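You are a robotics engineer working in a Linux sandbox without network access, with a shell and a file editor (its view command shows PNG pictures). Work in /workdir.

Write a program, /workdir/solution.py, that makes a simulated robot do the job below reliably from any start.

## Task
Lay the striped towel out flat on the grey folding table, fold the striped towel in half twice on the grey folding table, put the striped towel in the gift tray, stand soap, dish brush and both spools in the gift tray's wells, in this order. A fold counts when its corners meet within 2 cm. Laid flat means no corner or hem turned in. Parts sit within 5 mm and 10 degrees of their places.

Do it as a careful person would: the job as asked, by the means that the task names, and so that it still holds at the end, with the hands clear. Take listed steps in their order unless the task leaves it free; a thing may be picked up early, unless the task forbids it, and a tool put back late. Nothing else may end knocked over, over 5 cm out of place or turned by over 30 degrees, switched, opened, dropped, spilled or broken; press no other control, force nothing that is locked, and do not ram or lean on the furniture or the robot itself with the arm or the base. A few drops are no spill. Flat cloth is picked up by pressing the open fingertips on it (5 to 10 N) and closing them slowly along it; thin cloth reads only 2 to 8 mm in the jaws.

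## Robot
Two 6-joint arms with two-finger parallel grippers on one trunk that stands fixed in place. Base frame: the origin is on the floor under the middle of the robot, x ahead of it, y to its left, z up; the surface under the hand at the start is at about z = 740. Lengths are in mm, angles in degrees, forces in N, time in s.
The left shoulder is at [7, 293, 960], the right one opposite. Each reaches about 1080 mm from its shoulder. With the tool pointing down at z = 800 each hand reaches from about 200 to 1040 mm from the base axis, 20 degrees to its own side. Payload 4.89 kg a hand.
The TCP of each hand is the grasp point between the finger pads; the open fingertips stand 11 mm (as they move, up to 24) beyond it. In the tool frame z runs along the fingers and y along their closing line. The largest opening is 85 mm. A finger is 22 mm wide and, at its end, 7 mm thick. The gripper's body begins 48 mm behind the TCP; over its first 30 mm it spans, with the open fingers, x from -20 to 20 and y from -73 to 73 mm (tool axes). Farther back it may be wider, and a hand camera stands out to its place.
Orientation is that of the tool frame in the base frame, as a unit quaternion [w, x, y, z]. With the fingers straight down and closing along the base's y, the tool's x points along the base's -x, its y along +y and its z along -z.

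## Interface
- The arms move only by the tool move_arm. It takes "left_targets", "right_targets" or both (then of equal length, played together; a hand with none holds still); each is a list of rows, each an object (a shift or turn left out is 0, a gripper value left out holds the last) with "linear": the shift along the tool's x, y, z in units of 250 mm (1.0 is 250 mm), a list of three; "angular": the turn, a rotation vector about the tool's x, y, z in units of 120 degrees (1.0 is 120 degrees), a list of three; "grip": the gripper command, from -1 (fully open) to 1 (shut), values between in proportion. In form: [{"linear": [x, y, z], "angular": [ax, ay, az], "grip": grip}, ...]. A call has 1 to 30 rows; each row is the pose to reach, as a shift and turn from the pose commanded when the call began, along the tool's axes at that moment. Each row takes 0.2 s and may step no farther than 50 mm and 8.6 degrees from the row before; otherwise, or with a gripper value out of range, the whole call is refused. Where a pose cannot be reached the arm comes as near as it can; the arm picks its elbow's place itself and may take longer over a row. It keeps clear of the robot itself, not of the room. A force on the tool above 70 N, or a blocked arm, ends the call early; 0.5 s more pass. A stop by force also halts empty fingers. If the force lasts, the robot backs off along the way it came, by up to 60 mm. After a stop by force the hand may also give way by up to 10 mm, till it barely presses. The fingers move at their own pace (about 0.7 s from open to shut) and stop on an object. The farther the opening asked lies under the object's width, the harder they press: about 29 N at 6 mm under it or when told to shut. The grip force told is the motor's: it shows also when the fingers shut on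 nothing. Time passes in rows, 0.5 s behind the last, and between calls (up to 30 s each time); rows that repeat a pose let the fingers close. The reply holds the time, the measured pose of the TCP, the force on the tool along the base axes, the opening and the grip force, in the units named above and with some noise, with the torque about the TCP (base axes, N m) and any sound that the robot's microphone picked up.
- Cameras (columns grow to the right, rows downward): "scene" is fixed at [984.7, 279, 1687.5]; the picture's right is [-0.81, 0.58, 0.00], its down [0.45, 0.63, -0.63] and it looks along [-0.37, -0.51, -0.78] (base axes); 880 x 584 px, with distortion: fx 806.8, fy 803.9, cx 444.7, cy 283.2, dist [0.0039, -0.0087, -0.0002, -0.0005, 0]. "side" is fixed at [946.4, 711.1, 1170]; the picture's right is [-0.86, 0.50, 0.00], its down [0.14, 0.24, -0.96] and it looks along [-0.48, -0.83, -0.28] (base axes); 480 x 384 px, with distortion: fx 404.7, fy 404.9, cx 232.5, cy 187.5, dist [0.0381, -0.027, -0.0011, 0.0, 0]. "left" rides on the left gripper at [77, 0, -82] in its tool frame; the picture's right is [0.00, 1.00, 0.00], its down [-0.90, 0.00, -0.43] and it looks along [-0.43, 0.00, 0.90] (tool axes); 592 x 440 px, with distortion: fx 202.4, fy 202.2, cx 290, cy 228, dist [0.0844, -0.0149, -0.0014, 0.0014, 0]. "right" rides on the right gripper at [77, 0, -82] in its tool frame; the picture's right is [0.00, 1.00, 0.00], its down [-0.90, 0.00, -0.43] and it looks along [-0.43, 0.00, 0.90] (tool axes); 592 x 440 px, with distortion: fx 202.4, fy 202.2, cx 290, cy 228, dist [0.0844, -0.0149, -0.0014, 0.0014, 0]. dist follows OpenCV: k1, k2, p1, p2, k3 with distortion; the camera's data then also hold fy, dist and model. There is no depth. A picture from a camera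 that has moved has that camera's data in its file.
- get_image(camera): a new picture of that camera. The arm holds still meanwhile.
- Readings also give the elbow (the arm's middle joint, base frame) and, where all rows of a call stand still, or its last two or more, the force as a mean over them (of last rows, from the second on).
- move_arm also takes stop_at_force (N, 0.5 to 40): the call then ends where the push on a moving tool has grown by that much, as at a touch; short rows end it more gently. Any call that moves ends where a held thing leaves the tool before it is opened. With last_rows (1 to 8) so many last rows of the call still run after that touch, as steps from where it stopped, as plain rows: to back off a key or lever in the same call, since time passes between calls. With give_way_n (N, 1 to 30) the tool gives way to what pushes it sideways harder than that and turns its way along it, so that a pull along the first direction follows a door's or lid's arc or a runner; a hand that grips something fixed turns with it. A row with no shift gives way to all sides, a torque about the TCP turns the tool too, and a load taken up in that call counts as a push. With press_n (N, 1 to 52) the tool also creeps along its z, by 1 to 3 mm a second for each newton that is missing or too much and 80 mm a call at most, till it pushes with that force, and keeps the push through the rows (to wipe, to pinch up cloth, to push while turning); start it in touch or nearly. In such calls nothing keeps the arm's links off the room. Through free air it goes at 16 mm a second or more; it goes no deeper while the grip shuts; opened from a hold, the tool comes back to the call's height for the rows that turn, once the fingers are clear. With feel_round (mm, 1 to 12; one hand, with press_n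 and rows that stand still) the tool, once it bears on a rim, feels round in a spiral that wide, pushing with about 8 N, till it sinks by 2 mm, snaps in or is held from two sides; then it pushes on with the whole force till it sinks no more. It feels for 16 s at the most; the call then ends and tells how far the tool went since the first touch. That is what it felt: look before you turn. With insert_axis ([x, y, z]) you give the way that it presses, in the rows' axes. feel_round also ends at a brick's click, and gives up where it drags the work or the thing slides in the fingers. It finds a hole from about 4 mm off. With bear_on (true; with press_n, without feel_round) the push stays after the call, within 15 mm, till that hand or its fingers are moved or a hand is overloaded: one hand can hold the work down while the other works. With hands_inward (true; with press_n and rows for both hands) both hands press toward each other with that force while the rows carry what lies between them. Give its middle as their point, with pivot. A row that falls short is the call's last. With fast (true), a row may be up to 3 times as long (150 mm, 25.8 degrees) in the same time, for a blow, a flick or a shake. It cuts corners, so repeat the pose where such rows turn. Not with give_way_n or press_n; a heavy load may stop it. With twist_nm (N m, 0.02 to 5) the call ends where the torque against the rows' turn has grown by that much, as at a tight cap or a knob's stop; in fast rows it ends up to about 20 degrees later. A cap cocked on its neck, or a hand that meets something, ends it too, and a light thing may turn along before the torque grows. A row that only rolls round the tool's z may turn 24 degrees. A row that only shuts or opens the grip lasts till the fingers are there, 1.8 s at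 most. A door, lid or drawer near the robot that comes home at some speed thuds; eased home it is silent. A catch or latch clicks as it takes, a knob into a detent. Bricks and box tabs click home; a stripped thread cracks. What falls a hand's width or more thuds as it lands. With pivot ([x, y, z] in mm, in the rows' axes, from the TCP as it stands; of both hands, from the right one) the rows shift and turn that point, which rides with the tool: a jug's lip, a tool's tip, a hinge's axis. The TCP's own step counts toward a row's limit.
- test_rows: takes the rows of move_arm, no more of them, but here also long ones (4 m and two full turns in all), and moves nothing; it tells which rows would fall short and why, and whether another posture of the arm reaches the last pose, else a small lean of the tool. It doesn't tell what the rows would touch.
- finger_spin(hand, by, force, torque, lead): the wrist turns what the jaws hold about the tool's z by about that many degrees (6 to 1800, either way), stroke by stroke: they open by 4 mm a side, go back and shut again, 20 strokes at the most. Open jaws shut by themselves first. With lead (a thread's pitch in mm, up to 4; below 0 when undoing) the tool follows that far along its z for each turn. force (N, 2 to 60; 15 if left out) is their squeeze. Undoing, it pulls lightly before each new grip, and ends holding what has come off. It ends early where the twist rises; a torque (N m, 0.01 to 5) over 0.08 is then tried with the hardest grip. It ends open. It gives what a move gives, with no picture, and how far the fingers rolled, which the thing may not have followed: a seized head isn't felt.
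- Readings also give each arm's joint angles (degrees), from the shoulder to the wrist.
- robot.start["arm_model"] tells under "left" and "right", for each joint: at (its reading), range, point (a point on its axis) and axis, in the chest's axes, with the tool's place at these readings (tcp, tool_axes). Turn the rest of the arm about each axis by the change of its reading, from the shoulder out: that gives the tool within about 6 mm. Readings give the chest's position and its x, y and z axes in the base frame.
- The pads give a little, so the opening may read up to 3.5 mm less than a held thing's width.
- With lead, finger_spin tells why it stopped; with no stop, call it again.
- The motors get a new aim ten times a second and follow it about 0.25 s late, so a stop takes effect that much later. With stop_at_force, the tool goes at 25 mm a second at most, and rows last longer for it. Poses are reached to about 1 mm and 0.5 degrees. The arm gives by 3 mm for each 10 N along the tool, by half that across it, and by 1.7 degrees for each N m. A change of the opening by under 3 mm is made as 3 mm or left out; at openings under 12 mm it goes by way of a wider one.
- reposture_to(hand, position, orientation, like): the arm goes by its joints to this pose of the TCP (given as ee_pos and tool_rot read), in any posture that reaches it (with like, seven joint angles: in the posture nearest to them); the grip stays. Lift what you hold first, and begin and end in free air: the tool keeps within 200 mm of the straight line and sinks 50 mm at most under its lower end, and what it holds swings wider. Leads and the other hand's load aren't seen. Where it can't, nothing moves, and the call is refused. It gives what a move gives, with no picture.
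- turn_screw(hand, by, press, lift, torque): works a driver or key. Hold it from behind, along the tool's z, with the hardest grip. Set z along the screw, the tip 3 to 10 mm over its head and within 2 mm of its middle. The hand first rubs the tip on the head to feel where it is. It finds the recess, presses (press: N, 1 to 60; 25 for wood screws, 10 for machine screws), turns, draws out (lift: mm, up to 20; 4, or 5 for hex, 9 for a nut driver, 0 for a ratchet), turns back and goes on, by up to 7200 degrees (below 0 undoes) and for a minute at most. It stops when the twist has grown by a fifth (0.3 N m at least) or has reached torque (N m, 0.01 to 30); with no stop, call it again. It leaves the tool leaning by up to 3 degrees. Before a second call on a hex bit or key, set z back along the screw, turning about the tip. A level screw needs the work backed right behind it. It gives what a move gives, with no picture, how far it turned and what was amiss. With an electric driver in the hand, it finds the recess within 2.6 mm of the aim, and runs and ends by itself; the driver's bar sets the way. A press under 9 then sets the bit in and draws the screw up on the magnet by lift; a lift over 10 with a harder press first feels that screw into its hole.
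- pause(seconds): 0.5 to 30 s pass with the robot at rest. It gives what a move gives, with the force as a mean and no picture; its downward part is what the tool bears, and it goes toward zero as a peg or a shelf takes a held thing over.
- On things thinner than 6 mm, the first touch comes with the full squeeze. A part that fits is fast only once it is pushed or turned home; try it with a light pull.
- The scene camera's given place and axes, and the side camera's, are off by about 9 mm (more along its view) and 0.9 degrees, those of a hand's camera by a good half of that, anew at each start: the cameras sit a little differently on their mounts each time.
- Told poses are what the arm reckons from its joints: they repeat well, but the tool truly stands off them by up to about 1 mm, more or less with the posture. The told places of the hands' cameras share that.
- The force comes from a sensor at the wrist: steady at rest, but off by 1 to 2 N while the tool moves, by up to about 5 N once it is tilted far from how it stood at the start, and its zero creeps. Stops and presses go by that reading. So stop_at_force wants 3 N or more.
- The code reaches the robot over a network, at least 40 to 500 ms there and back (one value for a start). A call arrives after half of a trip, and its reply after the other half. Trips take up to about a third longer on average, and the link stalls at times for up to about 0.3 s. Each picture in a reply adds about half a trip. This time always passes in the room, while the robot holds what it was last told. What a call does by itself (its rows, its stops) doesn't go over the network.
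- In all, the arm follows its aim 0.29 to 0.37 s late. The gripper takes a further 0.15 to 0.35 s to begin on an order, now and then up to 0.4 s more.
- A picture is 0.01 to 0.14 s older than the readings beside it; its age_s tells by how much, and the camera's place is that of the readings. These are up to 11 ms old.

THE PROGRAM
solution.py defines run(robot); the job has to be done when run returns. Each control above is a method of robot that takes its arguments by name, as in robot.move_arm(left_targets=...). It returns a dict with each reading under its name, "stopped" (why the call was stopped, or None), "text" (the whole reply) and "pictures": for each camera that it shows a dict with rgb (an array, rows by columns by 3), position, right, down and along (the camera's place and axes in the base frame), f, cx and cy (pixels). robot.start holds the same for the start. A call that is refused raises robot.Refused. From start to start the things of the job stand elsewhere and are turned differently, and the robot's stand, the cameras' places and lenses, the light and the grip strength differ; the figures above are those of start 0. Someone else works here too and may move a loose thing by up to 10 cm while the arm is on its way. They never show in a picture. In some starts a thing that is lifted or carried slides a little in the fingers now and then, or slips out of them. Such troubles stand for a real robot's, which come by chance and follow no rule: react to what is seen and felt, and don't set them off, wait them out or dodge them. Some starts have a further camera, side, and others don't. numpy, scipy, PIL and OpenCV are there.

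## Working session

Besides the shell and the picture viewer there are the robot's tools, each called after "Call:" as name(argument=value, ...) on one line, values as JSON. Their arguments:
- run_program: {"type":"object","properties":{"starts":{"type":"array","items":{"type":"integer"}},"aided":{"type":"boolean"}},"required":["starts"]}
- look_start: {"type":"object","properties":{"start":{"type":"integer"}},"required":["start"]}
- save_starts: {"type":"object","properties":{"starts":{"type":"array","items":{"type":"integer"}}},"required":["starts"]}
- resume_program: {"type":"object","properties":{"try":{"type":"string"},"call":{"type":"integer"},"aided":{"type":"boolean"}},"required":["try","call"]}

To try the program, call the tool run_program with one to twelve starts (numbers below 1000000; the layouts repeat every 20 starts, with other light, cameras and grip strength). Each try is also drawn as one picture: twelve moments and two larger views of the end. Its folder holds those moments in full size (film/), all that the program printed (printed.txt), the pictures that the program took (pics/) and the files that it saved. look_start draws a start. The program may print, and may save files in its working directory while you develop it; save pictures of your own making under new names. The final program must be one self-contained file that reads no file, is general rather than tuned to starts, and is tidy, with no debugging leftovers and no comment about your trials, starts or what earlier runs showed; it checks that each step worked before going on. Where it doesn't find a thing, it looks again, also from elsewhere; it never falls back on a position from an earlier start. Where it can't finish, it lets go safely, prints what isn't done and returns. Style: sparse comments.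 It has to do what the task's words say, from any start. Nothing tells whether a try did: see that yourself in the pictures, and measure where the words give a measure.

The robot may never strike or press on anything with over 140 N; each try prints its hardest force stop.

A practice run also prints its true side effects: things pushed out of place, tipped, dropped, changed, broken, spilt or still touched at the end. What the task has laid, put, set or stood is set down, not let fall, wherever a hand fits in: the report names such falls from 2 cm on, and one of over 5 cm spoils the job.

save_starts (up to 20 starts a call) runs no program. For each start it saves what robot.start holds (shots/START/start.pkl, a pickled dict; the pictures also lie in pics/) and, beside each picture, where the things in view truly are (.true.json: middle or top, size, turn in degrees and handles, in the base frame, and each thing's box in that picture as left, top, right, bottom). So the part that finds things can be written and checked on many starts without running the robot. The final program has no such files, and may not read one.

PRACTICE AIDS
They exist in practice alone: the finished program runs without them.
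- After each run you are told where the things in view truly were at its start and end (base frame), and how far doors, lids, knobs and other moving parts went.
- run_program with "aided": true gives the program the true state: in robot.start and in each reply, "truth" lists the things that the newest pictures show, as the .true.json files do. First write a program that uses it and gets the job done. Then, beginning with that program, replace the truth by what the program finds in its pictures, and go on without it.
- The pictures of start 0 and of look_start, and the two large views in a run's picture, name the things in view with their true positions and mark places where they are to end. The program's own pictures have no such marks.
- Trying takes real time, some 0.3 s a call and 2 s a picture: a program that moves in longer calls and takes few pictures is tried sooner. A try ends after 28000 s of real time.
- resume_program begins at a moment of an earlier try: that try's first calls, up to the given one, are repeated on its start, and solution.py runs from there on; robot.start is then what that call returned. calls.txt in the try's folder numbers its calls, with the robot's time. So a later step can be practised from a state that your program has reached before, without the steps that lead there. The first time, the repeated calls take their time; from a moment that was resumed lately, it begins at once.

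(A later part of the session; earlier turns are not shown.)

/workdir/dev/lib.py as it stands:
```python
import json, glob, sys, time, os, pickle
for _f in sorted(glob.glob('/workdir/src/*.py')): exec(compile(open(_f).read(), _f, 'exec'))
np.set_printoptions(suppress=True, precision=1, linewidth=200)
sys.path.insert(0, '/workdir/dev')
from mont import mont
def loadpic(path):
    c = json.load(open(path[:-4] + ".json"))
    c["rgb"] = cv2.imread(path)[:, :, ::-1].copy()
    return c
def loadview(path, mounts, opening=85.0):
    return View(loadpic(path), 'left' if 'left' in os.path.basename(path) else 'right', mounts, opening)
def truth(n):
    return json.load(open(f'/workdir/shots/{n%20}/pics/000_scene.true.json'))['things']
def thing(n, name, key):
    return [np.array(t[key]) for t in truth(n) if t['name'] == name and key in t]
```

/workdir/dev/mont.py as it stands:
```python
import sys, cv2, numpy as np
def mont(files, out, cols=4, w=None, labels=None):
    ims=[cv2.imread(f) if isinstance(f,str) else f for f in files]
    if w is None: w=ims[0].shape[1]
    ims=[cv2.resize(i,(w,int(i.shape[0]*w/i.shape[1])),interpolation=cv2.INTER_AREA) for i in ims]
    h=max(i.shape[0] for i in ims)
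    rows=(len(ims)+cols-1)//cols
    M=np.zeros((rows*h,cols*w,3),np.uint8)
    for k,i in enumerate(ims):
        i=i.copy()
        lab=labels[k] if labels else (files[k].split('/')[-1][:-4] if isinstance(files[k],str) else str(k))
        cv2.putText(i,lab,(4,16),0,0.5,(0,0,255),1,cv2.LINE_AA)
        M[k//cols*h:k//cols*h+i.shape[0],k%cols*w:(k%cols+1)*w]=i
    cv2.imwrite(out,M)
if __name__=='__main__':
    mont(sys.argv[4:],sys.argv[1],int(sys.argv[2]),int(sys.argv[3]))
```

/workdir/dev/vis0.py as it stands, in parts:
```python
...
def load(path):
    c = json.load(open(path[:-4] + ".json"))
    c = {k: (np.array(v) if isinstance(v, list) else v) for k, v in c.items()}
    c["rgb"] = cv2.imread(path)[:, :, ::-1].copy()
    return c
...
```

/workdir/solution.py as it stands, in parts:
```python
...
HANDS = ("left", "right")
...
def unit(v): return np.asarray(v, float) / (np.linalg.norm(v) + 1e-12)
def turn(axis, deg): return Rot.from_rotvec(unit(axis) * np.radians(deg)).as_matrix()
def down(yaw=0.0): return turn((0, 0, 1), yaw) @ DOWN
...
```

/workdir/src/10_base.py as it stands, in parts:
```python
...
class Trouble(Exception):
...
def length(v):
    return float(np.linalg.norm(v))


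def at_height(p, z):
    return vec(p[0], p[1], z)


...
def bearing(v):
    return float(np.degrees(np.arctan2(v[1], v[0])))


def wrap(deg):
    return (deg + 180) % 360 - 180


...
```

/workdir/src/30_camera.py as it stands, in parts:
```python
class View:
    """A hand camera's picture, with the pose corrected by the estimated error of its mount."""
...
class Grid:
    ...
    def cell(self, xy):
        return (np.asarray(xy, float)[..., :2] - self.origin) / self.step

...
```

```bash
cd /workdir && cat > src/20_rig.py <<'EOF'
def pose(p, yaw=0.0, lean=(0, 0), opening=np.nan):
    """TCP, yaw, the way and angle by which the wrist leans off the vertical, and the opening (nan keeps it)."""
    return vec(*p, yaw, lean[0], lean[1], opening)


def moved(base, by=(0, 0, 0), opening=np.nan):
    return vec(*(base[:3] + by), *base[3:6], opening)


def axes_of(p):
    return turn((-p[5], p[4], 0), np.hypot(p[4], p[5])) @ down(p[3])


def tip_reach(opening):
    """How far the fingertips stand beyond the TCP."""
    return np.sqrt(57 ** 2 - (opening / 2 - 5) ** 2) - 32.3


class Arm:
    JOINTS = [0, 1, 3, 4, 5, 6]

    def __init__(self, start, hand):
        model, chest, axes = start["arm_model"][hand], np.array(start["chest position"]), np.array(start["chest axes"])
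        self.zero = np.array(model["at"])[self.JOINTS]
        self.range = np.array(model["range"])[self.JOINTS]
        self.point = chest + np.array(model["point"])[self.JOINTS] @ axes
        self.axis = np.array([unit(a) for a in np.array(model["axis"])[self.JOINTS] @ axes])
        self.tcp = chest + np.array(model["tcp"]) @ axes
        self.tool = (np.array(model["tool_axes"]) @ axes).T

    def forward(self, q):
        R, t, points, axes = np.eye(3), np.zeros(3), [], []
        for p, a, angle in zip(self.point, self.axis, q - self.zero):
            points.append(R @ p + t)
            axes.append(R @ a)
            S = turn(a, angle)
            R, t = R @ S, R @ (p - S @ p) + t
        return R @ self.tcp + t, R @ self.tool, np.array(points), np.array(axes)

    def solve(self, target, q):
        R = axes_of(target)
        for _ in range(25):
            tcp, tool, points, axes = self.forward(q)
            error = np.r_[target[:3] - tcp, 200 * Rotation.from_matrix(R @ tool.T).as_rotvec()]
            if length(error) < 1:
                inside = np.all((q > self.range[:, 0] + 3) & (q < self.range[:, 1] - 3))
                return q if inside and q[2] > 17 and abs(np.sin(np.radians(q[4]))) > 0.25 else None
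            J = np.r_[np.cross(axes, tcp - points).T, 200 * axes.T]
            step = np.degrees(np.linalg.solve(J.T @ J + 20 * np.eye(6), J.T @ error))
            q = q + step * min(1, 23 / np.abs(step).max())

    def spheres(self, q, opening):
        """Spheres (x, y, z, radius) round the arm and hand; the last eight are the fingertips."""
        tcp, tool, (_, shoulder, elbow, wrist1, wrist2, _), _ = self.forward(q)
        out, head, tip = unit(wrist1 - wrist2), tcp - 242 * tool[:, 2], tip_reach(opening)
        links = [(shoulder, elbow - 131 * out, 62), (elbow - 131 * out, elbow + 15 * out, 62), (elbow, wrist1, 48),
                 (wrist1 + 15 * out, wrist2, 46), (wrist2 - 20 * unit(head - wrist2), head, 46)]
        hand = [((0, 0, -265), (0, 0, -100), 44), ((40, 0, -105), (80, 0, -90), 27), ((-45, 0, -105), (-45, 0, -65), 27)]
        hand += [((0, s * 35, -70), (0, s * (opening / 2 + 14), -35), 19) for s in (-1, 1)]
        hand += [((0, s * (opening / 2 + 4), tip - 32), (0, s * (opening / 2 + 1), tip - 10), 11) for s in (-1, 1)]
        links += [(tcp + tool @ a, tcp + tool @ b, r) for a, b, r in hand]
        return np.vstack([np.c_[np.linspace(a, b, n), np.full(n, r)] for a, b, r in links
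                          for n in [2 + int(length(b - a) / r / 0.7)]])


def gap(a, b):
    return (np.linalg.norm(a[:, None, :3] - b[None, :, :3], axis=2) - a[:, None, 3] - b[None, :, 3]).min()


def interpolate(start, legs, pace, angle):
    """Rows of poses along straight legs; each leg maps hands to poses."""
    rows, now = [], dict(start)
    for leg in legs:
        goal = {h: np.where(np.isnan(leg[h]), now[h], leg[h]) if h in leg else now[h] for h in HANDS}
        steps = max(max(length(d[:3]) / pace, length(d[3:6]) / angle) for d in (goal[h] - now[h] for h in HANDS))
        n = max(1, int(np.ceil(steps - 1e-3)))
        rows += [{h: np.r_[now[h][:6] + i / n * (goal[h] - now[h])[:6], goal[h][6]] for h in HANDS} for i in range(1, n + 1)]
        now = goal
    return rows


class Rig:
    """Moves the hands by absolute poses, plans clear ways and takes pictures."""

    HOME = {"left": pose((400, 420, 1020)), "right": pose((400, -330, 1020))}

    def __init__(self, robot):
        self.robot, self.state = robot, robot.start
        self.arms = {h: Arm(robot.start, h) for h in HANDS}
        self.mounts = {h: np.zeros(6) for h in HANDS}
        self.aim, self.sunk = {}, {h: 0.0 for h in HANDS}
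        for h in HANDS:
            self.aim[h] = pose((0, 0, 0), opening=self.width(h) if self.width(h) > 12 else 0)
            self.sync(h)
        self.wall = min((s[:, 1] - s[:, 3]).min() for s in [self.arms["right"].spheres(self.joints("right"), 85)]) - 20

    def at(self, hand):
        return np.array(self.state[hand + "_ee_pos"], float)

    def axes(self, hand):
        return Rotation.from_quat(np.roll(self.state[hand + "_tool_rot"], -1)).as_matrix()

    def width(self, hand):
        return self.state[hand + "_gripper_width"]

    def force(self, hand):
        return np.array(self.state[hand + "_force"], float)

    def joints(self, hand):
        return np.array(self.state[hand + "_joint angles"], float)[Arm.JOINTS]

    def commanded(self, hand):
        return self.at(hand) + self.sunk[hand] * self.axes(hand)[:, 2]

    def sync(self, hand):
        R, old = self.axes(hand), self.aim[hand]
        lean = -unit(R[:2, 2]) * np.degrees(np.arccos(np.clip(-R[2, 2], -1, 1)))
        yaw = bearing((turn((lean[1], -lean[0], 0), length(lean)) @ R)[:, 1]) - 90
        self.aim[hand] = pose(self.commanded(hand), old[3] + wrap(yaw - old[3]), lean, old[6])

    def move(self, *legs, pace=45.0, hold=0, **options):
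        """Runs the legs; returns why the robot stopped early, if it did."""
        hands = [h for h in HANDS if any(h in leg for leg in legs)]
        rows = interpolate(self.aim, legs, pace, 7.5)
        rows += rows[-1:] * hold
        for chunk in np.array_split(rows, -(-len(rows) // 30)):
            targets = {}
            for h in hands:
                p, R = self.commanded(h), self.axes(h)
                targets[h + "_targets"] = [
                    {"linear": (R.T @ (row[h][:3] - p) / 250).tolist(),
                     "angular": (np.degrees(Rotation.from_matrix(R.T @ axes_of(row[h])).as_rotvec()) / 120).tolist(),
                     "grip": float(np.clip(1 - row[h][6] / 42.5, -1, 1))} for row in chunk]
            self.state = self.robot.move_arm(**targets, **options)
            stopped = self.state["stopped"]
            for h in hands:
                self.aim[h], self.sunk[h] = chunk[-1][h], 0.3 * options.get("press_n", 0)
                off = length(self.at(h) - self.aim[h][:3]) > 8 or np.trace(self.axes(h).T @ axes_of(self.aim[h])) < 2.995
                if off or stopped or "press_n" in options:
                    self.sync(h)
                if off and not stopped and "press_n" not in options:
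                    stopped = "fell short"
            if stopped:
                return stopped

    def must(self, *legs, **options):
        stopped = self.move(*legs, **options)
        if stopped:
            raise Trouble(f"a move ended early ({stopped})")

    def grip(self, **openings):
        self.move({h: moved(self.aim[h], opening=w) for h, w in openings.items()})

    def clearance(self, *legs, things=None, enough=-np.inf, skip=0):
        """The least room along the legs, leaving out the first `skip` of them; -inf if out of reach."""
        q, now, least = {h: self.joints(h) for h in HANDS}, self.aim, np.inf
        bodies = {h: self.arms[h].spheres(q[h], now[h][6]) for h in HANDS}
        for k, leg in enumerate(legs):
            rows = interpolate(now, [leg], *((250, 50) if k < skip else (50, 16)))
            for row in rows:
                for h in leg:
                    q[h] = self.arms[h].solve(row[h], q[h])
                    if q[h] is None:
                        return -np.inf
                    if k >= skip or row is rows[-1]:
                        bodies[h] = self.arms[h].spheres(q[h], row[h][6])
                if k >= skip or (row is rows[-1] and k == skip - 1):
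                    both = np.vstack([bodies[h] for h in leg])
                    least = min(least, gap(*bodies.values()), (both[:, 1] - both[:, 3]).min() - self.wall,
                                *((bodies[h][:-8, 2] - bodies[h][:-8, 3]).min() - TABLE + 8 for h in leg),
                                np.inf if things is None else gap(both, things) + 8)
                    if least < enough:
                        return least
            now = rows[-1]
        return least

    def travel(self, floor=TABLE + 130, **goals):
        """Takes hands to poses by a way that is clear, over the height `floor`; the other hand makes room if need be."""
        def raised(p):
            return moved(p, Z * max(0, floor - p[2]))

        ends = {h: raised(p) for h, p in goals.items()}
        rise = {h: raised(self.aim[h]) for h in HANDS if self.aim[h][2] < floor - 5}
        for h in ends:
            ends[h][6] = goals[h][6]
        singles = [{h: p} for h, p in ends.items()]
        away = {h: self.HOME[h] for h in HANDS if h not in goals}
        routes = [[ends], singles, singles[::-1], [{**away, **ends}], [away, ends], [self.HOME, ends],
                  *([{h: self.HOME[h]}, self.HOME, *order] for h in HANDS for order in (singles, singles[::-1]))]
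        sink = {h: p for h, p in goals.items() if p[2] < floor}
        for need in (25, 8, 0):
            for route in routes:
                legs = [leg for leg in (*route, sink) if leg]
                if self.clearance(*([rise] if rise else []), *legs, enough=need, skip=bool(rise)) >= need:
                    return self.must(*([rise] if rise else []), *legs)
        raise Trouble("no clear way for the hands")

    def view_pose(self, hand, target, distance, yaw=0.0, lean=(0, 0)):
        """A pose from which the target shows in the part of the picture that the fingers leave free."""
        R = axes_of(pose(target, yaw, lean))
        return pose(target - R @ (distance * unit((-0.15, 0, 1)) + vec(77, 0, -82)), yaw, lean, 85)

    def look(self, hand):
        return View(self.robot.get_image(camera=hand)["pictures"][hand], hand, self.mounts, self.width(hand))

    def look_at(self, target, options):
        """A view of the target by the first of the options (hand, distance, yaw, lean) that has room."""
        for hand, *how in options:
            goal, other = self.view_pose(hand, target, *how), HANDS[hand == "left"]
            if self.clearance({hand: goal, other: self.HOME[other]}, skip=1) > 15:
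                self.travel(**{hand: goal})
                return self.look(hand)


EOF
cat > dev/debug.py <<'EOF'

# ---- dev only
import time, os, pickle, json
np.set_printoptions(suppress=True, precision=1, linewidth=200)
_logf = open("log.txt", "a", buffering=1)
def log(*a): print(*a, file=_logf)
def say(*a): print(*a); log(*a)
_move = Rig.move
def _logged(s, *legs, **kw):
    t = time.time(); r = _move(s, *legs, **kw)
    hs = [h for h in HANDS if any(h in l for l in legs)]
    log("  [%.1f|%.1fs]" % (s.state["clock"], time.time() - t), kw, r, *["%s p%s y%.0f l%s f%s w%.1f" % (h[0], s.at(h), s.aim[h][3], s.aim[h][4:6].round(), s.force(h), s.width(h)) for h in hs])
    if r == "fell short": log("SHORT", s.state["text"][:100], s.state["text"].split("chest axes")[1][60:500])
    return r
Rig.move = _logged
_look = Rig.look
VIEWS = []
def _looked(s, hand):
    v = _look(s, hand); VIEWS.append(v)
    v.index = len(VIEWS) - 1
    log("  look", hand, v.index, "w%.0f" % s.width(hand))
    with open("view%03d.pkl" % v.index, "wb") as f:
        p = dict(v.picture); p["rgb"] = cv2.imencode(".png", np.ascontiguousarray(p["rgb"]), [cv2.IMWRITE_PNG_COMPRESSION, 1])[1]
        pickle.dump((p, hand, {h: m.copy() for h, m in s.mounts.items()}, s.width(hand), s.state.get("truth"), s.state["clock"]), f)
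    return v
Rig.look = _looked
def true(rig, name, key):
    t = rig.state.get("truth") or []
    return [np.array(o[key]) for o in t if o["name"] == name and key in o]
def tw(rig, tag="", loud=False):
    if not true(rig, "striped towel", "own_corners"): return None
    C = true(rig, "striped towel", "own_corners")[0]
    d = np.linalg.norm(C[:, None] - C, axis=2)
    (say if loud else log)("TOWEL", tag, C.astype(int).tolist(), "open", true(rig, "striped towel", "lies_open")[0].item(), "top", true(rig, "striped towel", "top_z")[0], "sides", d[[0, 1, 2, 3], [1, 2, 3, 0]].round(), "diag", d[[0, 1], [2, 3]].round())
    return C
def layout():
    return int(os.getcwd().split("start")[-1]) % 20
def known(name, key):
    return [np.array(t[key]) for t in json.load(open(f"/workdir/shots/{layout()}/pics/000_scene.true.json"))["things"] if t["name"] == name and key in t]
def variant(n):
    k = 0
    while True:
        try:
            os.close(os.open("/workdir/dev/var/%d" % k, os.O_CREAT | os.O_EXCL)); say("VARIANT", k % n); return k % n
        except FileExistsError: k += 1
EOF
cat >> dev/lib.py <<'EOF'
def runview(run, i, mounts=None):
    p, hand, m, w, tr, clock = pickle.load(open(f'/workdir/runs/{run}/view{i:03d}.pkl', 'rb'))
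    p['rgb'] = cv2.imdecode(p['rgb'], 1)
    v = View(p, hand, m if mounts is None else mounts, w); v.truth = tr; v.clock = clock; v.index = i
    return v
def runviews(run, mounts=None):
    return [runview(run, i, mounts) for i in range(len(glob.glob(f'/workdir/runs/{run}/view*.pkl')))]
def bgr(im): return np.ascontiguousarray(im[:, :, ::-1])
def px(g, xy): return tuple(np.round(g.cell(xy))[::-1].astype(int).tolist())
EOF
cat > dev/e2.py <<'EOF'
def run(robot):
    rig = Rig(robot)
    c = known("gift tray", "centre")[0]
    rig.wall = known("grey folding table", "top")[0][1] - 685
    t = at_height(c[:2] + vec(35, 0), 760)
    for h, opts in (("right", [(300, 0, (0, 0)), (230, 0, (-20, 10)), (250, 80, (0, 20)), (230, 150, (-15, 5)), (230, -70, (10, 15))]),
                    ("left", [(300, 0, (0, 25)), (250, -80, (-15, 20)), (270, 80, (-10, 35)), (260, -130, (-30, 15)), (260, 0, (-30, 10))])):
        for o in opts:
            if not rig.look_at(t, [(h, *o)]): say("skip", h, o)
    rig.travel(left=rig.HOME["left"])
    for p in (c[:2] + vec(-20, -200), c[:2] + vec(220, -130)):
        if not rig.look_at(at_height(p, 760), [("right", 300, 0, (0, l)) for l in (0, 10, 20, 30, 40)]): say("skip survey")
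    for name in ("round soap", "dish brush", "yarn spool"):
        for p in known(name, "centre"):
            if not rig.look_at(p, [("right", 170, -90, (0, l)) for l in (0, 10, 20, 30, 40, 50)]): say("skip", name)
EOF
cat > dev/build.sh <<'EOF'
#!/bin/sh
cd /workdir; cat src/*.py dev/debug.py "$@" > solution.py; python3 -m py_compile solution.py && wc -l solution.py
EOF
chmod +x dev/build.sh; dev/build.sh dev/e2.py
cat > dev/fake.py <<'EOF'
# kinematic stand-in for dry runs
class Fake:
    class Refused(Exception): pass
    def __init__(s, n):
        s.start = pickle.load(open(f'/workdir/shots/{n}/start.pkl', 'rb')); s.s = dict(s.start); s.arms = {h: Arm(s.start, h) for h in HANDS}
    def move_arm(s, **kw):
        st = dict(s.s); st['stopped'] = None
        for h in HANDS:
            rows = kw.get(h + '_targets')
            if not rows: continue
            assert len(rows) <= 30
            p0 = np.array(st[h + '_ee_pos']); R0 = Rotation.from_quat(np.roll(st[h + '_tool_rot'], -1)).as_matrix()
            q = np.array(st[h + '_joint angles'])[Arm.JOINTS]; lp, lR = p0, R0
            for r in rows:
                p = p0 + R0 @ np.array(r['linear']) * 250; R = R0 @ Rotation.from_rotvec(np.radians(r['angular']) * 120).as_matrix()
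                assert length(p - lp) <= 50 and np.degrees(Rotation.from_matrix(lR.T @ R).magnitude()) <= 8.6, (p - lp, np.degrees(Rotation.from_matrix(lR.T @ R).magnitude()))
                lp, lR = p, R
                lean = -unit(R[:2, 2]) * np.degrees(np.arccos(np.clip(-R[2, 2], -1, 1)))
                yaw = bearing((turn((lean[1], -lean[0], 0), length(lean)) @ R)[:, 1]) - 90
                q2 = s.arms[h].solve(pose(p, yaw, lean), q)
                if q2 is None: print('fake: unreachable', h, p, yaw, lean)
                else: q = q2
            st[h + '_ee_pos'] = p; st[h + '_tool_rot'] = np.roll(Rotation.from_matrix(R).as_quat(), 1); st[h + '_joint angles'] = np.insert(q, 2, 0)
            st[h + '_gripper_width'] = max((1 - rows[-1]['grip']) * 42.5, 2.5)
        st['clock'] = st['clock'] + 0.2 * len(rows or kw['left_targets']) + 0.7
        s.s = st
        return st
    def get_image(s, camera): return s.start
EOF
mkdir -p /tmp/dry && cat > dev/dry.py <<'EOF'
import sys, os, time
for n in map(int, sys.argv[1:]):
    os.makedirs(f'/tmp/dry/start{n}', exist_ok=True); os.chdir(f'/tmp/dry/start{n}'); os.system('rm -f *')
    G = {}
    exec(compile(open('/workdir/solution.py').read(), 'solution.py', 'exec'), G); exec(open('/workdir/dev/fake.py').read(), G)
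    t = time.time(); r = G['Fake'](n); G['run'](r); print('start', n, 'clock', round(r.s['clock']), 'cpu', round(time.time() - t, 1))
EOF
python3 dev/dry.py 0 3 13 16
```

```text
428 solution.py
skip left (260, -130, (-30, 15))
skip left (260, 0, (-30, 10))
start 0 clock 44 cpu 0.6
start 3 clock 54 cpu 0.9
skip left (260, -130, (-30, 15))
skip left (260, 0, (-30, 10))
start 13 clock 43 cpu 0.8
skip left (250, -80, (-15, 20))
skip left (260, 0, (-30, 10))
start 16 clock 54 cpu 0.9
```

Call:
run_program(starts=[0,1,2,3,5,7,9,12,13,16,18,19], aided=true)

```text
start 0: the program ran to its end; ended at 50 s after 29 calls; force stops 0; side effects: none; picture: runs/016_start0/film.png
truly, at the start (base frame, mm): striped towel middle [558.0, -14.0, 760.0], its own corners [[542.0, 93.0, 741.0], [626.0, -5.0, 741.0], [462.0, -39.0, 741.0], [627.0, 32.0, 744.0]], 19% lying open; grey folding table top [688.0, 53.0, 740.0], turned -90.0 degrees; gift tray top [508.0, -312.0, 745.0], turned -90.0 degrees; round soap middle [530.0, -500.0, 757.0], turned -119.0 degrees; dish brush middle [845.0, -483.0, 771.0], turned 74.0 degrees; yarn spool middle [667.0, -540.0, 765.0], turned -45.0 degrees; yarn spool middle [865.0, -356.0, 765.0], turned -21.0 degrees; gift tray middle [542.0, -312.0, 752.0], turned -90.0 degrees
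truly, at the end (base frame, mm): striped towel middle [558.0, -14.0, 760.0], its own corners [[542.0, 93.0, 741.0], [626.0, -5.0, 741.0], [462.0, -39.0, 741.0], [627.0, 32.0, 744.0]], 19% lying open; grey folding table top [688.0, 53.0, 740.0], turned -90.0 degrees; gift tray top [508.0, -312.0, 745.0], turned -90.0 degrees; round soap middle [530.0, -500.0, 757.0], turned -119.0 degrees; dish brush middle [845.0, -483.0, 771.0], turned 74.0 degrees; yarn spool middle [667.0, -540.0, 765.0], turned -45.0 degrees; yarn spool middle [865.0, -356.0, 765.0], turned -21.0 degrees; gift tray middle [542.0, -312.0, 752.0], turned -90.0 degrees
skip left (260, -130, (-30, 15))
skip left (260, 0, (-30, 10))

start 1: the program ran to its end; ended at 58 s after 31 calls; force stops 0; side effects: none; picture: runs/016_start1/film.png
truly, at the start (base frame, mm): striped towel middle [583.0, 37.0, 765.0], its own corners [[544.0, 165.0, 741.0], [637.0, 73.0, 741.0], [491.0, -15.0, 760.0], [664.0, 56.0, 741.0]], 21% lying open; grey folding table top [738.0, 103.0, 740.0], turned -90.0 degrees; gift tray top [558.0, -262.0, 745.0], turned -90.0 degrees; round soap middle [782.0, -384.0, 757.0], turned -3.0 degrees; dish brush middle [697.0, -489.0, 771.0], turned 167.0 degrees; yarn spool middle [510.0, -518.0, 765.0], turned 41.0 degrees; yarn spool middle [568.0, -479.0, 765.0], turned 11.0 degrees; gift tray middle [592.0, -262.0, 752.0], turned -90.0 degrees
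truly, at the end (base frame, mm): striped towel middle [583.0, 37.0, 765.0], its own corners [[544.0, 165.0, 741.0], [637.0, 73.0, 741.0], [491.0, -15.0, 760.0], [664.0, 56.0, 741.0]], 21% lying open; grey folding table top [738.0, 103.0, 740.0], turned -90.0 degrees; gift tray top [558.0, -262.0, 745.0], turned -90.0 degrees; round soap middle [782.0, -384.0, 757.0], turned -3.0 degrees; dish brush middle [697.0, -489.0, 771.0], turned 167.0 degrees; yarn spool middle [510.0, -518.0, 765.0], turned 41.0 degrees; yarn spool middle [568.0, -479.0, 765.0], turned 11.0 degrees; gift tray middle [592.0, -262.0, 752.0], turned -90.0 degrees
skip left (260, -130, (-30, 15))

start 2: the program ran to its end; ended at 54 s after 29 calls; force stops 0; side effects: none; picture: runs/016_start2/film.png
truly, at the start (base frame, mm): striped towel middle [537.0, 15.0, 762.0], its own corners [[460.0, 127.0, 741.0], [566.0, 61.0, 741.0], [478.0, -38.0, 756.0], [626.0, 54.0, 742.0]], 22% lying open; grey folding table top [688.0, 53.0, 740.0], turned -90.0 degrees; gift tray top [508.0, -312.0, 745.0], turned -90.0 degrees; round soap middle [749.0, -568.0, 757.0], turned 105.0 degrees; dish brush middle [601.0, -586.0, 771.0], turned -84.0 degrees; yarn spool middle [527.0, -500.0, 765.0], turned -33.0 degrees; yarn spool middle [894.0, -323.0, 765.0], turned -30.0 degrees; gift tray middle [542.0, -312.0, 752.0], turned -90.0 degrees
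truly, at the end (base frame, mm): striped towel middle [537.0, 15.0, 762.0], its own corners [[460.0, 127.0, 741.0], [566.0, 61.0, 741.0], [478.0, -38.0, 756.0], [626.0, 54.0, 742.0]], 22% lying open; grey folding table top [688.0, 53.0, 740.0], turned -90.0 degrees; gift tray top [508.0, -312.0, 745.0], turned -90.0 degrees; round soap middle [749.0, -568.0, 757.0], turned 105.0 degrees; dish brush middle [601.0, -586.0, 771.0], turned -84.0 degrees; yarn spool middle [527.0, -500.0, 765.0], turned -33.0 degrees; yarn spool middle [894.0, -323.0, 765.0], turned -30.0 degrees; gift tray middle [542.0, -312.0, 752.0], turned -90.0 degrees
skip left (260, -130, (-30, 15))
skip left (260, 0, (-30, 10))

start 3: the program ran to its end; ended at 62 s after 33 calls; force stops 0; side effects: none; picture: runs/016_start3/film.png
truly, at the start (base frame, mm): striped towel middle [665.0, 2.0, 764.0], its own corners [[622.0, 120.0, 741.0], [712.0, 42.0, 741.0], [582.0, -105.0, 763.0], [713.0, 42.0, 743.0]], 25% lying open; grey folding table top [788.0, 103.0, 740.0], turned -90.0 degrees; gift tray top [608.0, -262.0, 745.0], turned -90.0 degrees; round soap middle [809.0, -458.0, 757.0], turned 72.0 degrees; dish brush middle [586.0, -489.0, 771.0], turned -163.0 degrees; yarn spool middle [507.0, -483.0, 765.0], turned -162.0 degrees; yarn spool middle [728.0, -487.0, 765.0], turned -148.0 degrees; gift tray middle [642.0, -262.0, 752.0], turned -90.0 degrees
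truly, at the end (base frame, mm): striped towel middle [665.0, 2.0, 764.0], its own corners [[622.0, 120.0, 741.0], [712.0, 42.0, 741.0], [582.0, -105.0, 763.0], [713.0, 42.0, 743.0]], 25% lying open; grey folding table top [788.0, 103.0, 740.0], turned -90.0 degrees; gift tray top [608.0, -262.0, 745.0], turned -90.0 degrees; round soap middle [809.0, -458.0, 757.0], turned 72.0 degrees; dish brush middle [586.0, -489.0, 771.0], turned -163.0 degrees; yarn spool middle [507.0, -483.0, 765.0], turned -162.0 degrees; yarn spool middle [728.0, -487.0, 765.0], turned -148.0 degrees; gift tray middle [642.0, -262.0, 752.0], turned -90.0 degrees

start 5: the program ran to its end; ended at 54 s after 31 calls; force stops 0; side effects: none; picture: runs/016_start5/film.png
truly, at the start (base frame, mm): striped towel middle [613.0, 53.0, 764.0], its own corners [[554.0, 149.0, 741.0], [664.0, 82.0, 741.0], [523.0, -2.0, 741.0], [615.0, 147.0, 763.0]], 19% lying open; grey folding table top [738.0, 103.0, 740.0], turned -90.0 degrees; gift tray top [558.0, -262.0, 745.0], turned -90.0 degrees; round soap middle [822.0, -435.0, 757.0], turned 140.0 degrees; dish brush middle [583.0, -441.0, 771.0], turned -10.0 degrees; yarn spool middle [517.0, -545.0, 765.0], turned -147.0 degrees; yarn spool middle [750.0, -428.0, 765.0], turned -102.0 degrees; gift tray middle [592.0, -262.0, 752.0], turned -90.0 degrees
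truly, at the end (base frame, mm): striped towel middle [613.0, 53.0, 764.0], its own corners [[554.0, 149.0, 741.0], [664.0, 82.0, 741.0], [523.0, -2.0, 741.0], [615.0, 147.0, 763.0]], 19% lying open; grey folding table top [738.0, 103.0, 740.0], turned -90.0 degrees; gift tray top [558.0, -262.0, 745.0], turned -90.0 degrees; round soap middle [822.0, -435.0, 757.0], turned 140.0 degrees; dish brush middle [583.0, -441.0, 771.0], turned -10.0 degrees; yarn spool middle [517.0, -545.0, 765.0], turned -147.0 degrees; yarn spool middle [750.0, -428.0, 765.0], turned -102.0 degrees; gift tray middle [592.0, -262.0, 752.0], turned -90.0 degrees
skip left (260, -130, (-30, 15))

start 7: the program ran to its end; ended at 44 s after 27 calls; force stops 0; side effects: none; picture: runs/016_start7/film.png
truly, at the start (base frame, mm): striped towel middle [447.0, 17.0, 761.0], its own corners [[352.0, 93.0, 741.0], [469.0, 75.0, 741.0], [401.0, -38.0, 755.0], [473.0, 103.0, 742.0]], 24% lying open; grey folding table top [638.0, 53.0, 740.0], turned -90.0 degrees; gift tray top [458.0, -312.0, 745.0], turned -90.0 degrees; round soap middle [598.0, -587.0, 757.0], turned -42.0 degrees; dish brush middle [496.0, -564.0, 771.0], turned 122.0 degrees; yarn spool middle [387.0, -500.0, 765.0], turned -5.0 degrees; yarn spool middle [768.0, -408.0, 765.0], turned 103.0 degrees; gift tray middle [492.0, -312.0, 752.0], turned -90.0 degrees
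truly, at the end (base frame, mm): striped towel middle [447.0, 17.0, 761.0], its own corners [[352.0, 93.0, 741.0], [469.0, 75.0, 741.0], [401.0, -38.0, 755.0], [473.0, 103.0, 742.0]], 24% lying open; grey folding table top [638.0, 53.0, 740.0], turned -90.0 degrees; gift tray top [458.0, -312.0, 745.0], turned -90.0 degrees; round soap middle [598.0, -587.0, 757.0], turned -42.0 degrees; dish brush middle [496.0, -564.0, 771.0], turned 122.0 degrees; yarn spool middle [387.0, -500.0, 765.0], turned -5.0 degrees; yarn spool middle [768.0, -408.0, 765.0], turned 103.0 degrees; folded baby jumper middle [473.0, 605.0, 802.0], turned -90.0 degrees; folded baby jumper middle [474.0, 601.0, 777.0], turned -89.0 degrees; gift tray middle [492.0, -312.0, 752.0], turned -90.0 degrees; folded baby jumper middle [478.0, 605.0, 752.0], turned -91.0 degrees
skip left (250, -80, (-15, 20))
skip left (260, -130, (-30, 15))
skip left (260, 0, (-30, 10))

start 9: the program ran to its end; ended at 47 s after 31 calls; force stops 0; side effects: none; picture: runs/016_start9/film.png
truly, at the start (base frame, mm): striped towel middle [579.0, -21.0, 762.0], its own corners [[502.0, 84.0, 741.0], [603.0, 45.0, 741.0], [506.0, -117.0, 747.0], [662.0, 24.0, 741.0]], 23% lying open; grey folding table top [738.0, 103.0, 740.0], turned -90.0 degrees; gift tray top [558.0, -262.0, 745.0], turned -90.0 degrees; round soap middle [860.0, -472.0, 757.0], turned 157.0 degrees; dish brush middle [774.0, -472.0, 771.0], turned 66.0 degrees; yarn spool middle [621.0, -457.0, 765.0], turned -164.0 degrees; yarn spool middle [425.0, -507.0, 765.0], turned -87.0 degrees; gift tray middle [592.0, -262.0, 752.0], turned -90.0 degrees
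truly, at the end (base frame, mm): striped towel middle [579.0, -21.0, 762.0], its own corners [[502.0, 84.0, 741.0], [603.0, 45.0, 741.0], [506.0, -117.0, 747.0], [662.0, 24.0, 741.0]], 23% lying open; grey folding table top [738.0, 103.0, 740.0], turned -90.0 degrees; gift tray top [558.0, -262.0, 745.0], turned -90.0 degrees; round soap middle [860.0, -472.0, 757.0], turned 157.0 degrees; dish brush middle [774.0, -472.0, 771.0], turned 66.0 degrees; yarn spool middle [621.0, -457.0, 765.0], turned -164.0 degrees; yarn spool middle [425.0, -507.0, 765.0], turned -87.0 degrees; gift tray middle [592.0, -262.0, 752.0], turned -90.0 degrees
skip left (260, -130, (-30, 15))

start 12: the program ran to its end; ended at 50 s after 29 calls; force stops 0; side effects: none; picture: runs/016_start12/film.png
truly, at the start (base frame, mm): striped towel middle [501.0, -56.0, 761.0], its own corners [[408.0, 29.0, 741.0], [539.0, 2.0, 741.0], [439.0, -143.0, 742.0], [522.0, 18.0, 744.0]], 22% lying open; grey folding table top [738.0, 53.0, 740.0], turned -90.0 degrees; gift tray top [558.0, -312.0, 745.0], turned -90.0 degrees; round soap middle [745.0, -512.0, 757.0], turned -103.0 degrees; dish brush middle [447.0, -489.0, 771.0], turned 93.0 degrees; yarn spool middle [525.0, -550.0, 765.0], turned -8.0 degrees; yarn spool middle [859.0, -541.0, 765.0], turned -146.0 degrees; gift tray middle [592.0, -312.0, 752.0], turned -90.0 degrees
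truly, at the end (base frame, mm): striped towel middle [501.0, -56.0, 761.0], its own corners [[408.0, 29.0, 741.0], [539.0, 2.0, 741.0], [439.0, -143.0, 742.0], [522.0, 18.0, 744.0]], 22% lying open; grey folding table top [738.0, 53.0, 740.0], turned -90.0 degrees; gift tray top [558.0, -312.0, 745.0], turned -90.0 degrees; round soap middle [745.0, -512.0, 757.0], turned -103.0 degrees; dish brush middle [447.0, -489.0, 771.0], turned 93.0 degrees; yarn spool middle [525.0, -550.0, 765.0], turned -8.0 degrees; yarn spool middle [859.0, -541.0, 765.0], turned -146.0 degrees; folded baby jumper middle [573.0, 605.0, 802.0], turned -90.0 degrees; gift tray middle [592.0, -312.0, 752.0], turned -90.0 degrees
skip left (260, -130, (-30, 15))
skip left (260, 0, (-30, 10))

start 13: the program ran to its end; ended at 47 s after 29 calls; force stops 0; side effects: none; picture: runs/016_start13/film.png
truly, at the start (base frame, mm): striped towel middle [611.0, -18.0, 767.0], its own corners [[547.0, 82.0, 741.0], [664.0, 14.0, 741.0], [549.0, -84.0, 741.0], [647.0, 41.0, 747.0]], 18% lying open; grey folding table top [738.0, 3.0, 740.0], turned -90.0 degrees; gift tray top [558.0, -362.0, 745.0], turned -90.0 degrees; round soap middle [837.0, -449.0, 757.0], turned -93.0 degrees; dish brush middle [895.0, -533.0, 771.0], turned 164.0 degrees; yarn spool middle [729.0, -585.0, 765.0], turned -127.0 degrees; yarn spool middle [602.0, -597.0, 765.0], turned 14.0 degrees; gift tray middle [592.0, -362.0, 752.0], turned -90.0 degrees
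truly, at the end (base frame, mm): striped towel middle [611.0, -18.0, 767.0], its own corners [[547.0, 82.0, 741.0], [664.0, 14.0, 741.0], [549.0, -84.0, 741.0], [647.0, 41.0, 747.0]], 18% lying open; grey folding table top [738.0, 3.0, 740.0], turned -90.0 degrees; gift tray top [558.0, -362.0, 745.0], turned -90.0 degrees; round soap middle [837.0, -449.0, 757.0], turned -93.0 degrees; dish brush middle [895.0, -533.0, 771.0], turned 164.0 degrees; yarn spool middle [729.0, -585.0, 765.0], turned -127.0 degrees; yarn spool middle [602.0, -597.0, 765.0], turned 14.0 degrees; gift tray middle [592.0, -362.0, 752.0], turned -90.0 degrees; folded baby jumper middle [573.0, 555.0, 802.0], turned -90.0 degrees
skip left (260, -130, (-30, 15))
skip left (260, 0, (-30, 10))

start 16: the program ran to its end; ended at 60 s after 29 calls; force stops 0; side effects: none; picture: runs/016_start16/film.png
truly, at the start (base frame, mm): striped towel middle [380.0, 97.0, 761.0], its own corners [[328.0, 194.0, 742.0], [419.0, 141.0, 741.0], [303.0, -19.0, 763.0], [408.0, 165.0, 758.0]], 24% lying open; grey folding table top [588.0, 103.0, 740.0], turned -90.0 degrees; gift tray top [408.0, -262.0, 745.0], turned -90.0 degrees; round soap middle [725.0, -488.0, 757.0], turned -135.0 degrees; dish brush middle [344.0, -446.0, 771.0], turned 128.0 degrees; yarn spool middle [679.0, -410.0, 765.0], turned -119.0 degrees; yarn spool middle [515.0, -479.0, 765.0], turned -159.0 degrees; gift tray middle [442.0, -262.0, 752.0], turned -90.0 degrees
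truly, at the end (base frame, mm): striped towel middle [380.0, 97.0, 761.0], its own corners [[328.0, 194.0, 742.0], [419.0, 141.0, 741.0], [303.0, -19.0, 763.0], [408.0, 165.0, 758.0]], 24% lying open; grey folding table top [588.0, 103.0, 740.0], turned -90.0 degrees; gift tray top [408.0, -262.0, 745.0], turned -90.0 degrees; round soap middle [725.0, -488.0, 757.0], turned -135.0 degrees; dish brush middle [344.0, -446.0, 771.0], turned 128.0 degrees; yarn spool middle [679.0, -410.0, 765.0], turned -119.0 degrees; yarn spool middle [515.0, -479.0, 765.0], turned -159.0 degrees; gift tray middle [442.0, -262.0, 752.0], turned -90.0 degrees; folded baby jumper middle [424.0, 655.0, 802.0], turned -90.0 degrees; folded baby jumper middle [424.0, 651.0, 777.0], turned -89.0 degrees; folded baby jumper middle [428.0, 655.0, 752.0], turned -91.0 degrees
skip left (250, -80, (-15, 20))
skip left (260, 0, (-30, 10))

start 18: the program ran to its end; ended at 46 s after 29 calls; force stops 0; side effects: none; picture: runs/016_start18/film.png
truly, at the start (base frame, mm): striped towel middle [563.0, 39.0, 761.0], its own corners [[528.0, 158.0, 741.0], [626.0, 87.0, 741.0], [493.0, 8.0, 746.0], [642.0, 60.0, 745.0]], 23% lying open; grey folding table top [738.0, 53.0, 740.0], turned -90.0 degrees; gift tray top [558.0, -312.0, 745.0], turned -90.0 degrees; round soap middle [610.0, -582.0, 757.0], turned 8.0 degrees; dish brush middle [551.0, -494.0, 771.0], turned -170.0 degrees; yarn spool middle [421.0, -390.0, 765.0], turned -70.0 degrees; yarn spool middle [762.0, -531.0, 765.0], turned 59.0 degrees; gift tray middle [592.0, -312.0, 752.0], turned -90.0 degrees
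truly, at the end (base frame, mm): striped towel middle [563.0, 39.0, 761.0], its own corners [[528.0, 158.0, 741.0], [626.0, 87.0, 741.0], [493.0, 8.0, 746.0], [642.0, 60.0, 745.0]], 23% lying open; grey folding table top [738.0, 53.0, 740.0], turned -90.0 degrees; gift tray top [558.0, -312.0, 745.0], turned -90.0 degrees; round soap middle [610.0, -582.0, 757.0], turned 8.0 degrees; dish brush middle [551.0, -494.0, 771.0], turned -170.0 degrees; yarn spool middle [421.0, -390.0, 765.0], turned -70.0 degrees; yarn spool middle [762.0, -531.0, 765.0], turned 59.0 degrees; gift tray middle [592.0, -312.0, 752.0], turned -90.0 degrees
skip left (260, -130, (-30, 15))
skip left (260, 0, (-30, 10))

start 19: the program ran to its end; ended at 39 s after 27 calls; force stops 0; side effects: none; picture: runs/016_start19/film.png
truly, at the start (base frame, mm): striped towel middle [452.0, 37.0, 768.0], its own corners [[454.0, 162.0, 741.0], [524.0, 59.0, 741.0], [373.0, 9.0, 742.0], [501.0, 83.0, 768.0]], 19% lying open; grey folding table top [638.0, 53.0, 740.0], turned -90.0 degrees; gift tray top [458.0, -312.0, 745.0], turned -90.0 degrees; round soap middle [720.0, -322.0, 757.0], turned 5.0 degrees; dish brush middle [431.0, -585.0, 771.0], turned -59.0 degrees; yarn spool middle [496.0, -473.0, 765.0], turned -112.0 degrees; yarn spool middle [581.0, -494.0, 765.0], turned 9.0 degrees; gift tray middle [492.0, -312.0, 752.0], turned -90.0 degrees
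truly, at the end (base frame, mm): striped towel middle [452.0, 37.0, 768.0], its own corners [[454.0, 162.0, 741.0], [524.0, 59.0, 741.0], [373.0, 9.0, 742.0], [501.0, 83.0, 768.0]], 19% lying open; grey folding table top [638.0, 53.0, 740.0], turned -90.0 degrees; gift tray top [458.0, -312.0, 745.0], turned -90.0 degrees; round soap middle [720.0, -322.0, 757.0], turned 5.0 degrees; dish brush middle [431.0, -585.0, 771.0], turned -59.0 degrees; yarn spool middle [496.0, -473.0, 765.0], turned -112.0 degrees; yarn spool middle [581.0, -494.0, 765.0], turned 9.0 degrees; gift tray middle [492.0, -312.0, 752.0], turned -90.0 degrees
skip left (250, -80, (-15, 20))
skip left (260, -130, (-30, 15))
skip left (260, 0, (-30, 10))
```

```bash
cd /workdir && cat runs/016_start2/log.txt | cut -c1-170 | head -12; python3 - <<'EOF'
exec(open('/workdir/dev/lib.py').read())
vs=runviews('016_start2')
mont([bgr(v.rgb) for v in vs],'view/a.png',4,400)
EOF
```

```text
  [1.9|0.9s] {} None r p[ 609.7 -311.6  974.7] y0 l[0. 0.] f[ 0.4 -0.7 -1.1] w85.3
  look right 0 w85
  [3.8|1.4s] {} None r p[ 568.1 -286.5  909.9] y0 l[-20.  10.] f[ 1.1 -0.1  0.9] w85.3
  look right 1 w85
  [7.6|2.1s] {} None r p[ 583.4 -218.3  900.9] y80 l[ 0. 20.] f[0.7 0.6 0.1] w85.3
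  look right 2 w85
  [11.1|2.2s] {} None r p[ 504.6 -278.5  889.1] y150 l[-15.   5.] f[ 1.2 -0.5 -0.1] w85.3
  look right 3 w85
  [18.6|3.9s] {} None r p[ 616.8 -315.   905.9] y-70 l[10. 15.] f[ 0.   0.8 -0.4] w85.3
  look right 4 w85
  [22.0|1.8s] {} None l p[ 608.8 -221.7  954.3] y0 l[ 0. 25.] f[ 1.2 -0.3 -0.2] w85.3 r p[ 399.4 -329.3 1019. ] y0 l[0. 0.] f[-0.3 -0.6 -0.2] w85.3
  look left 5 w85
```

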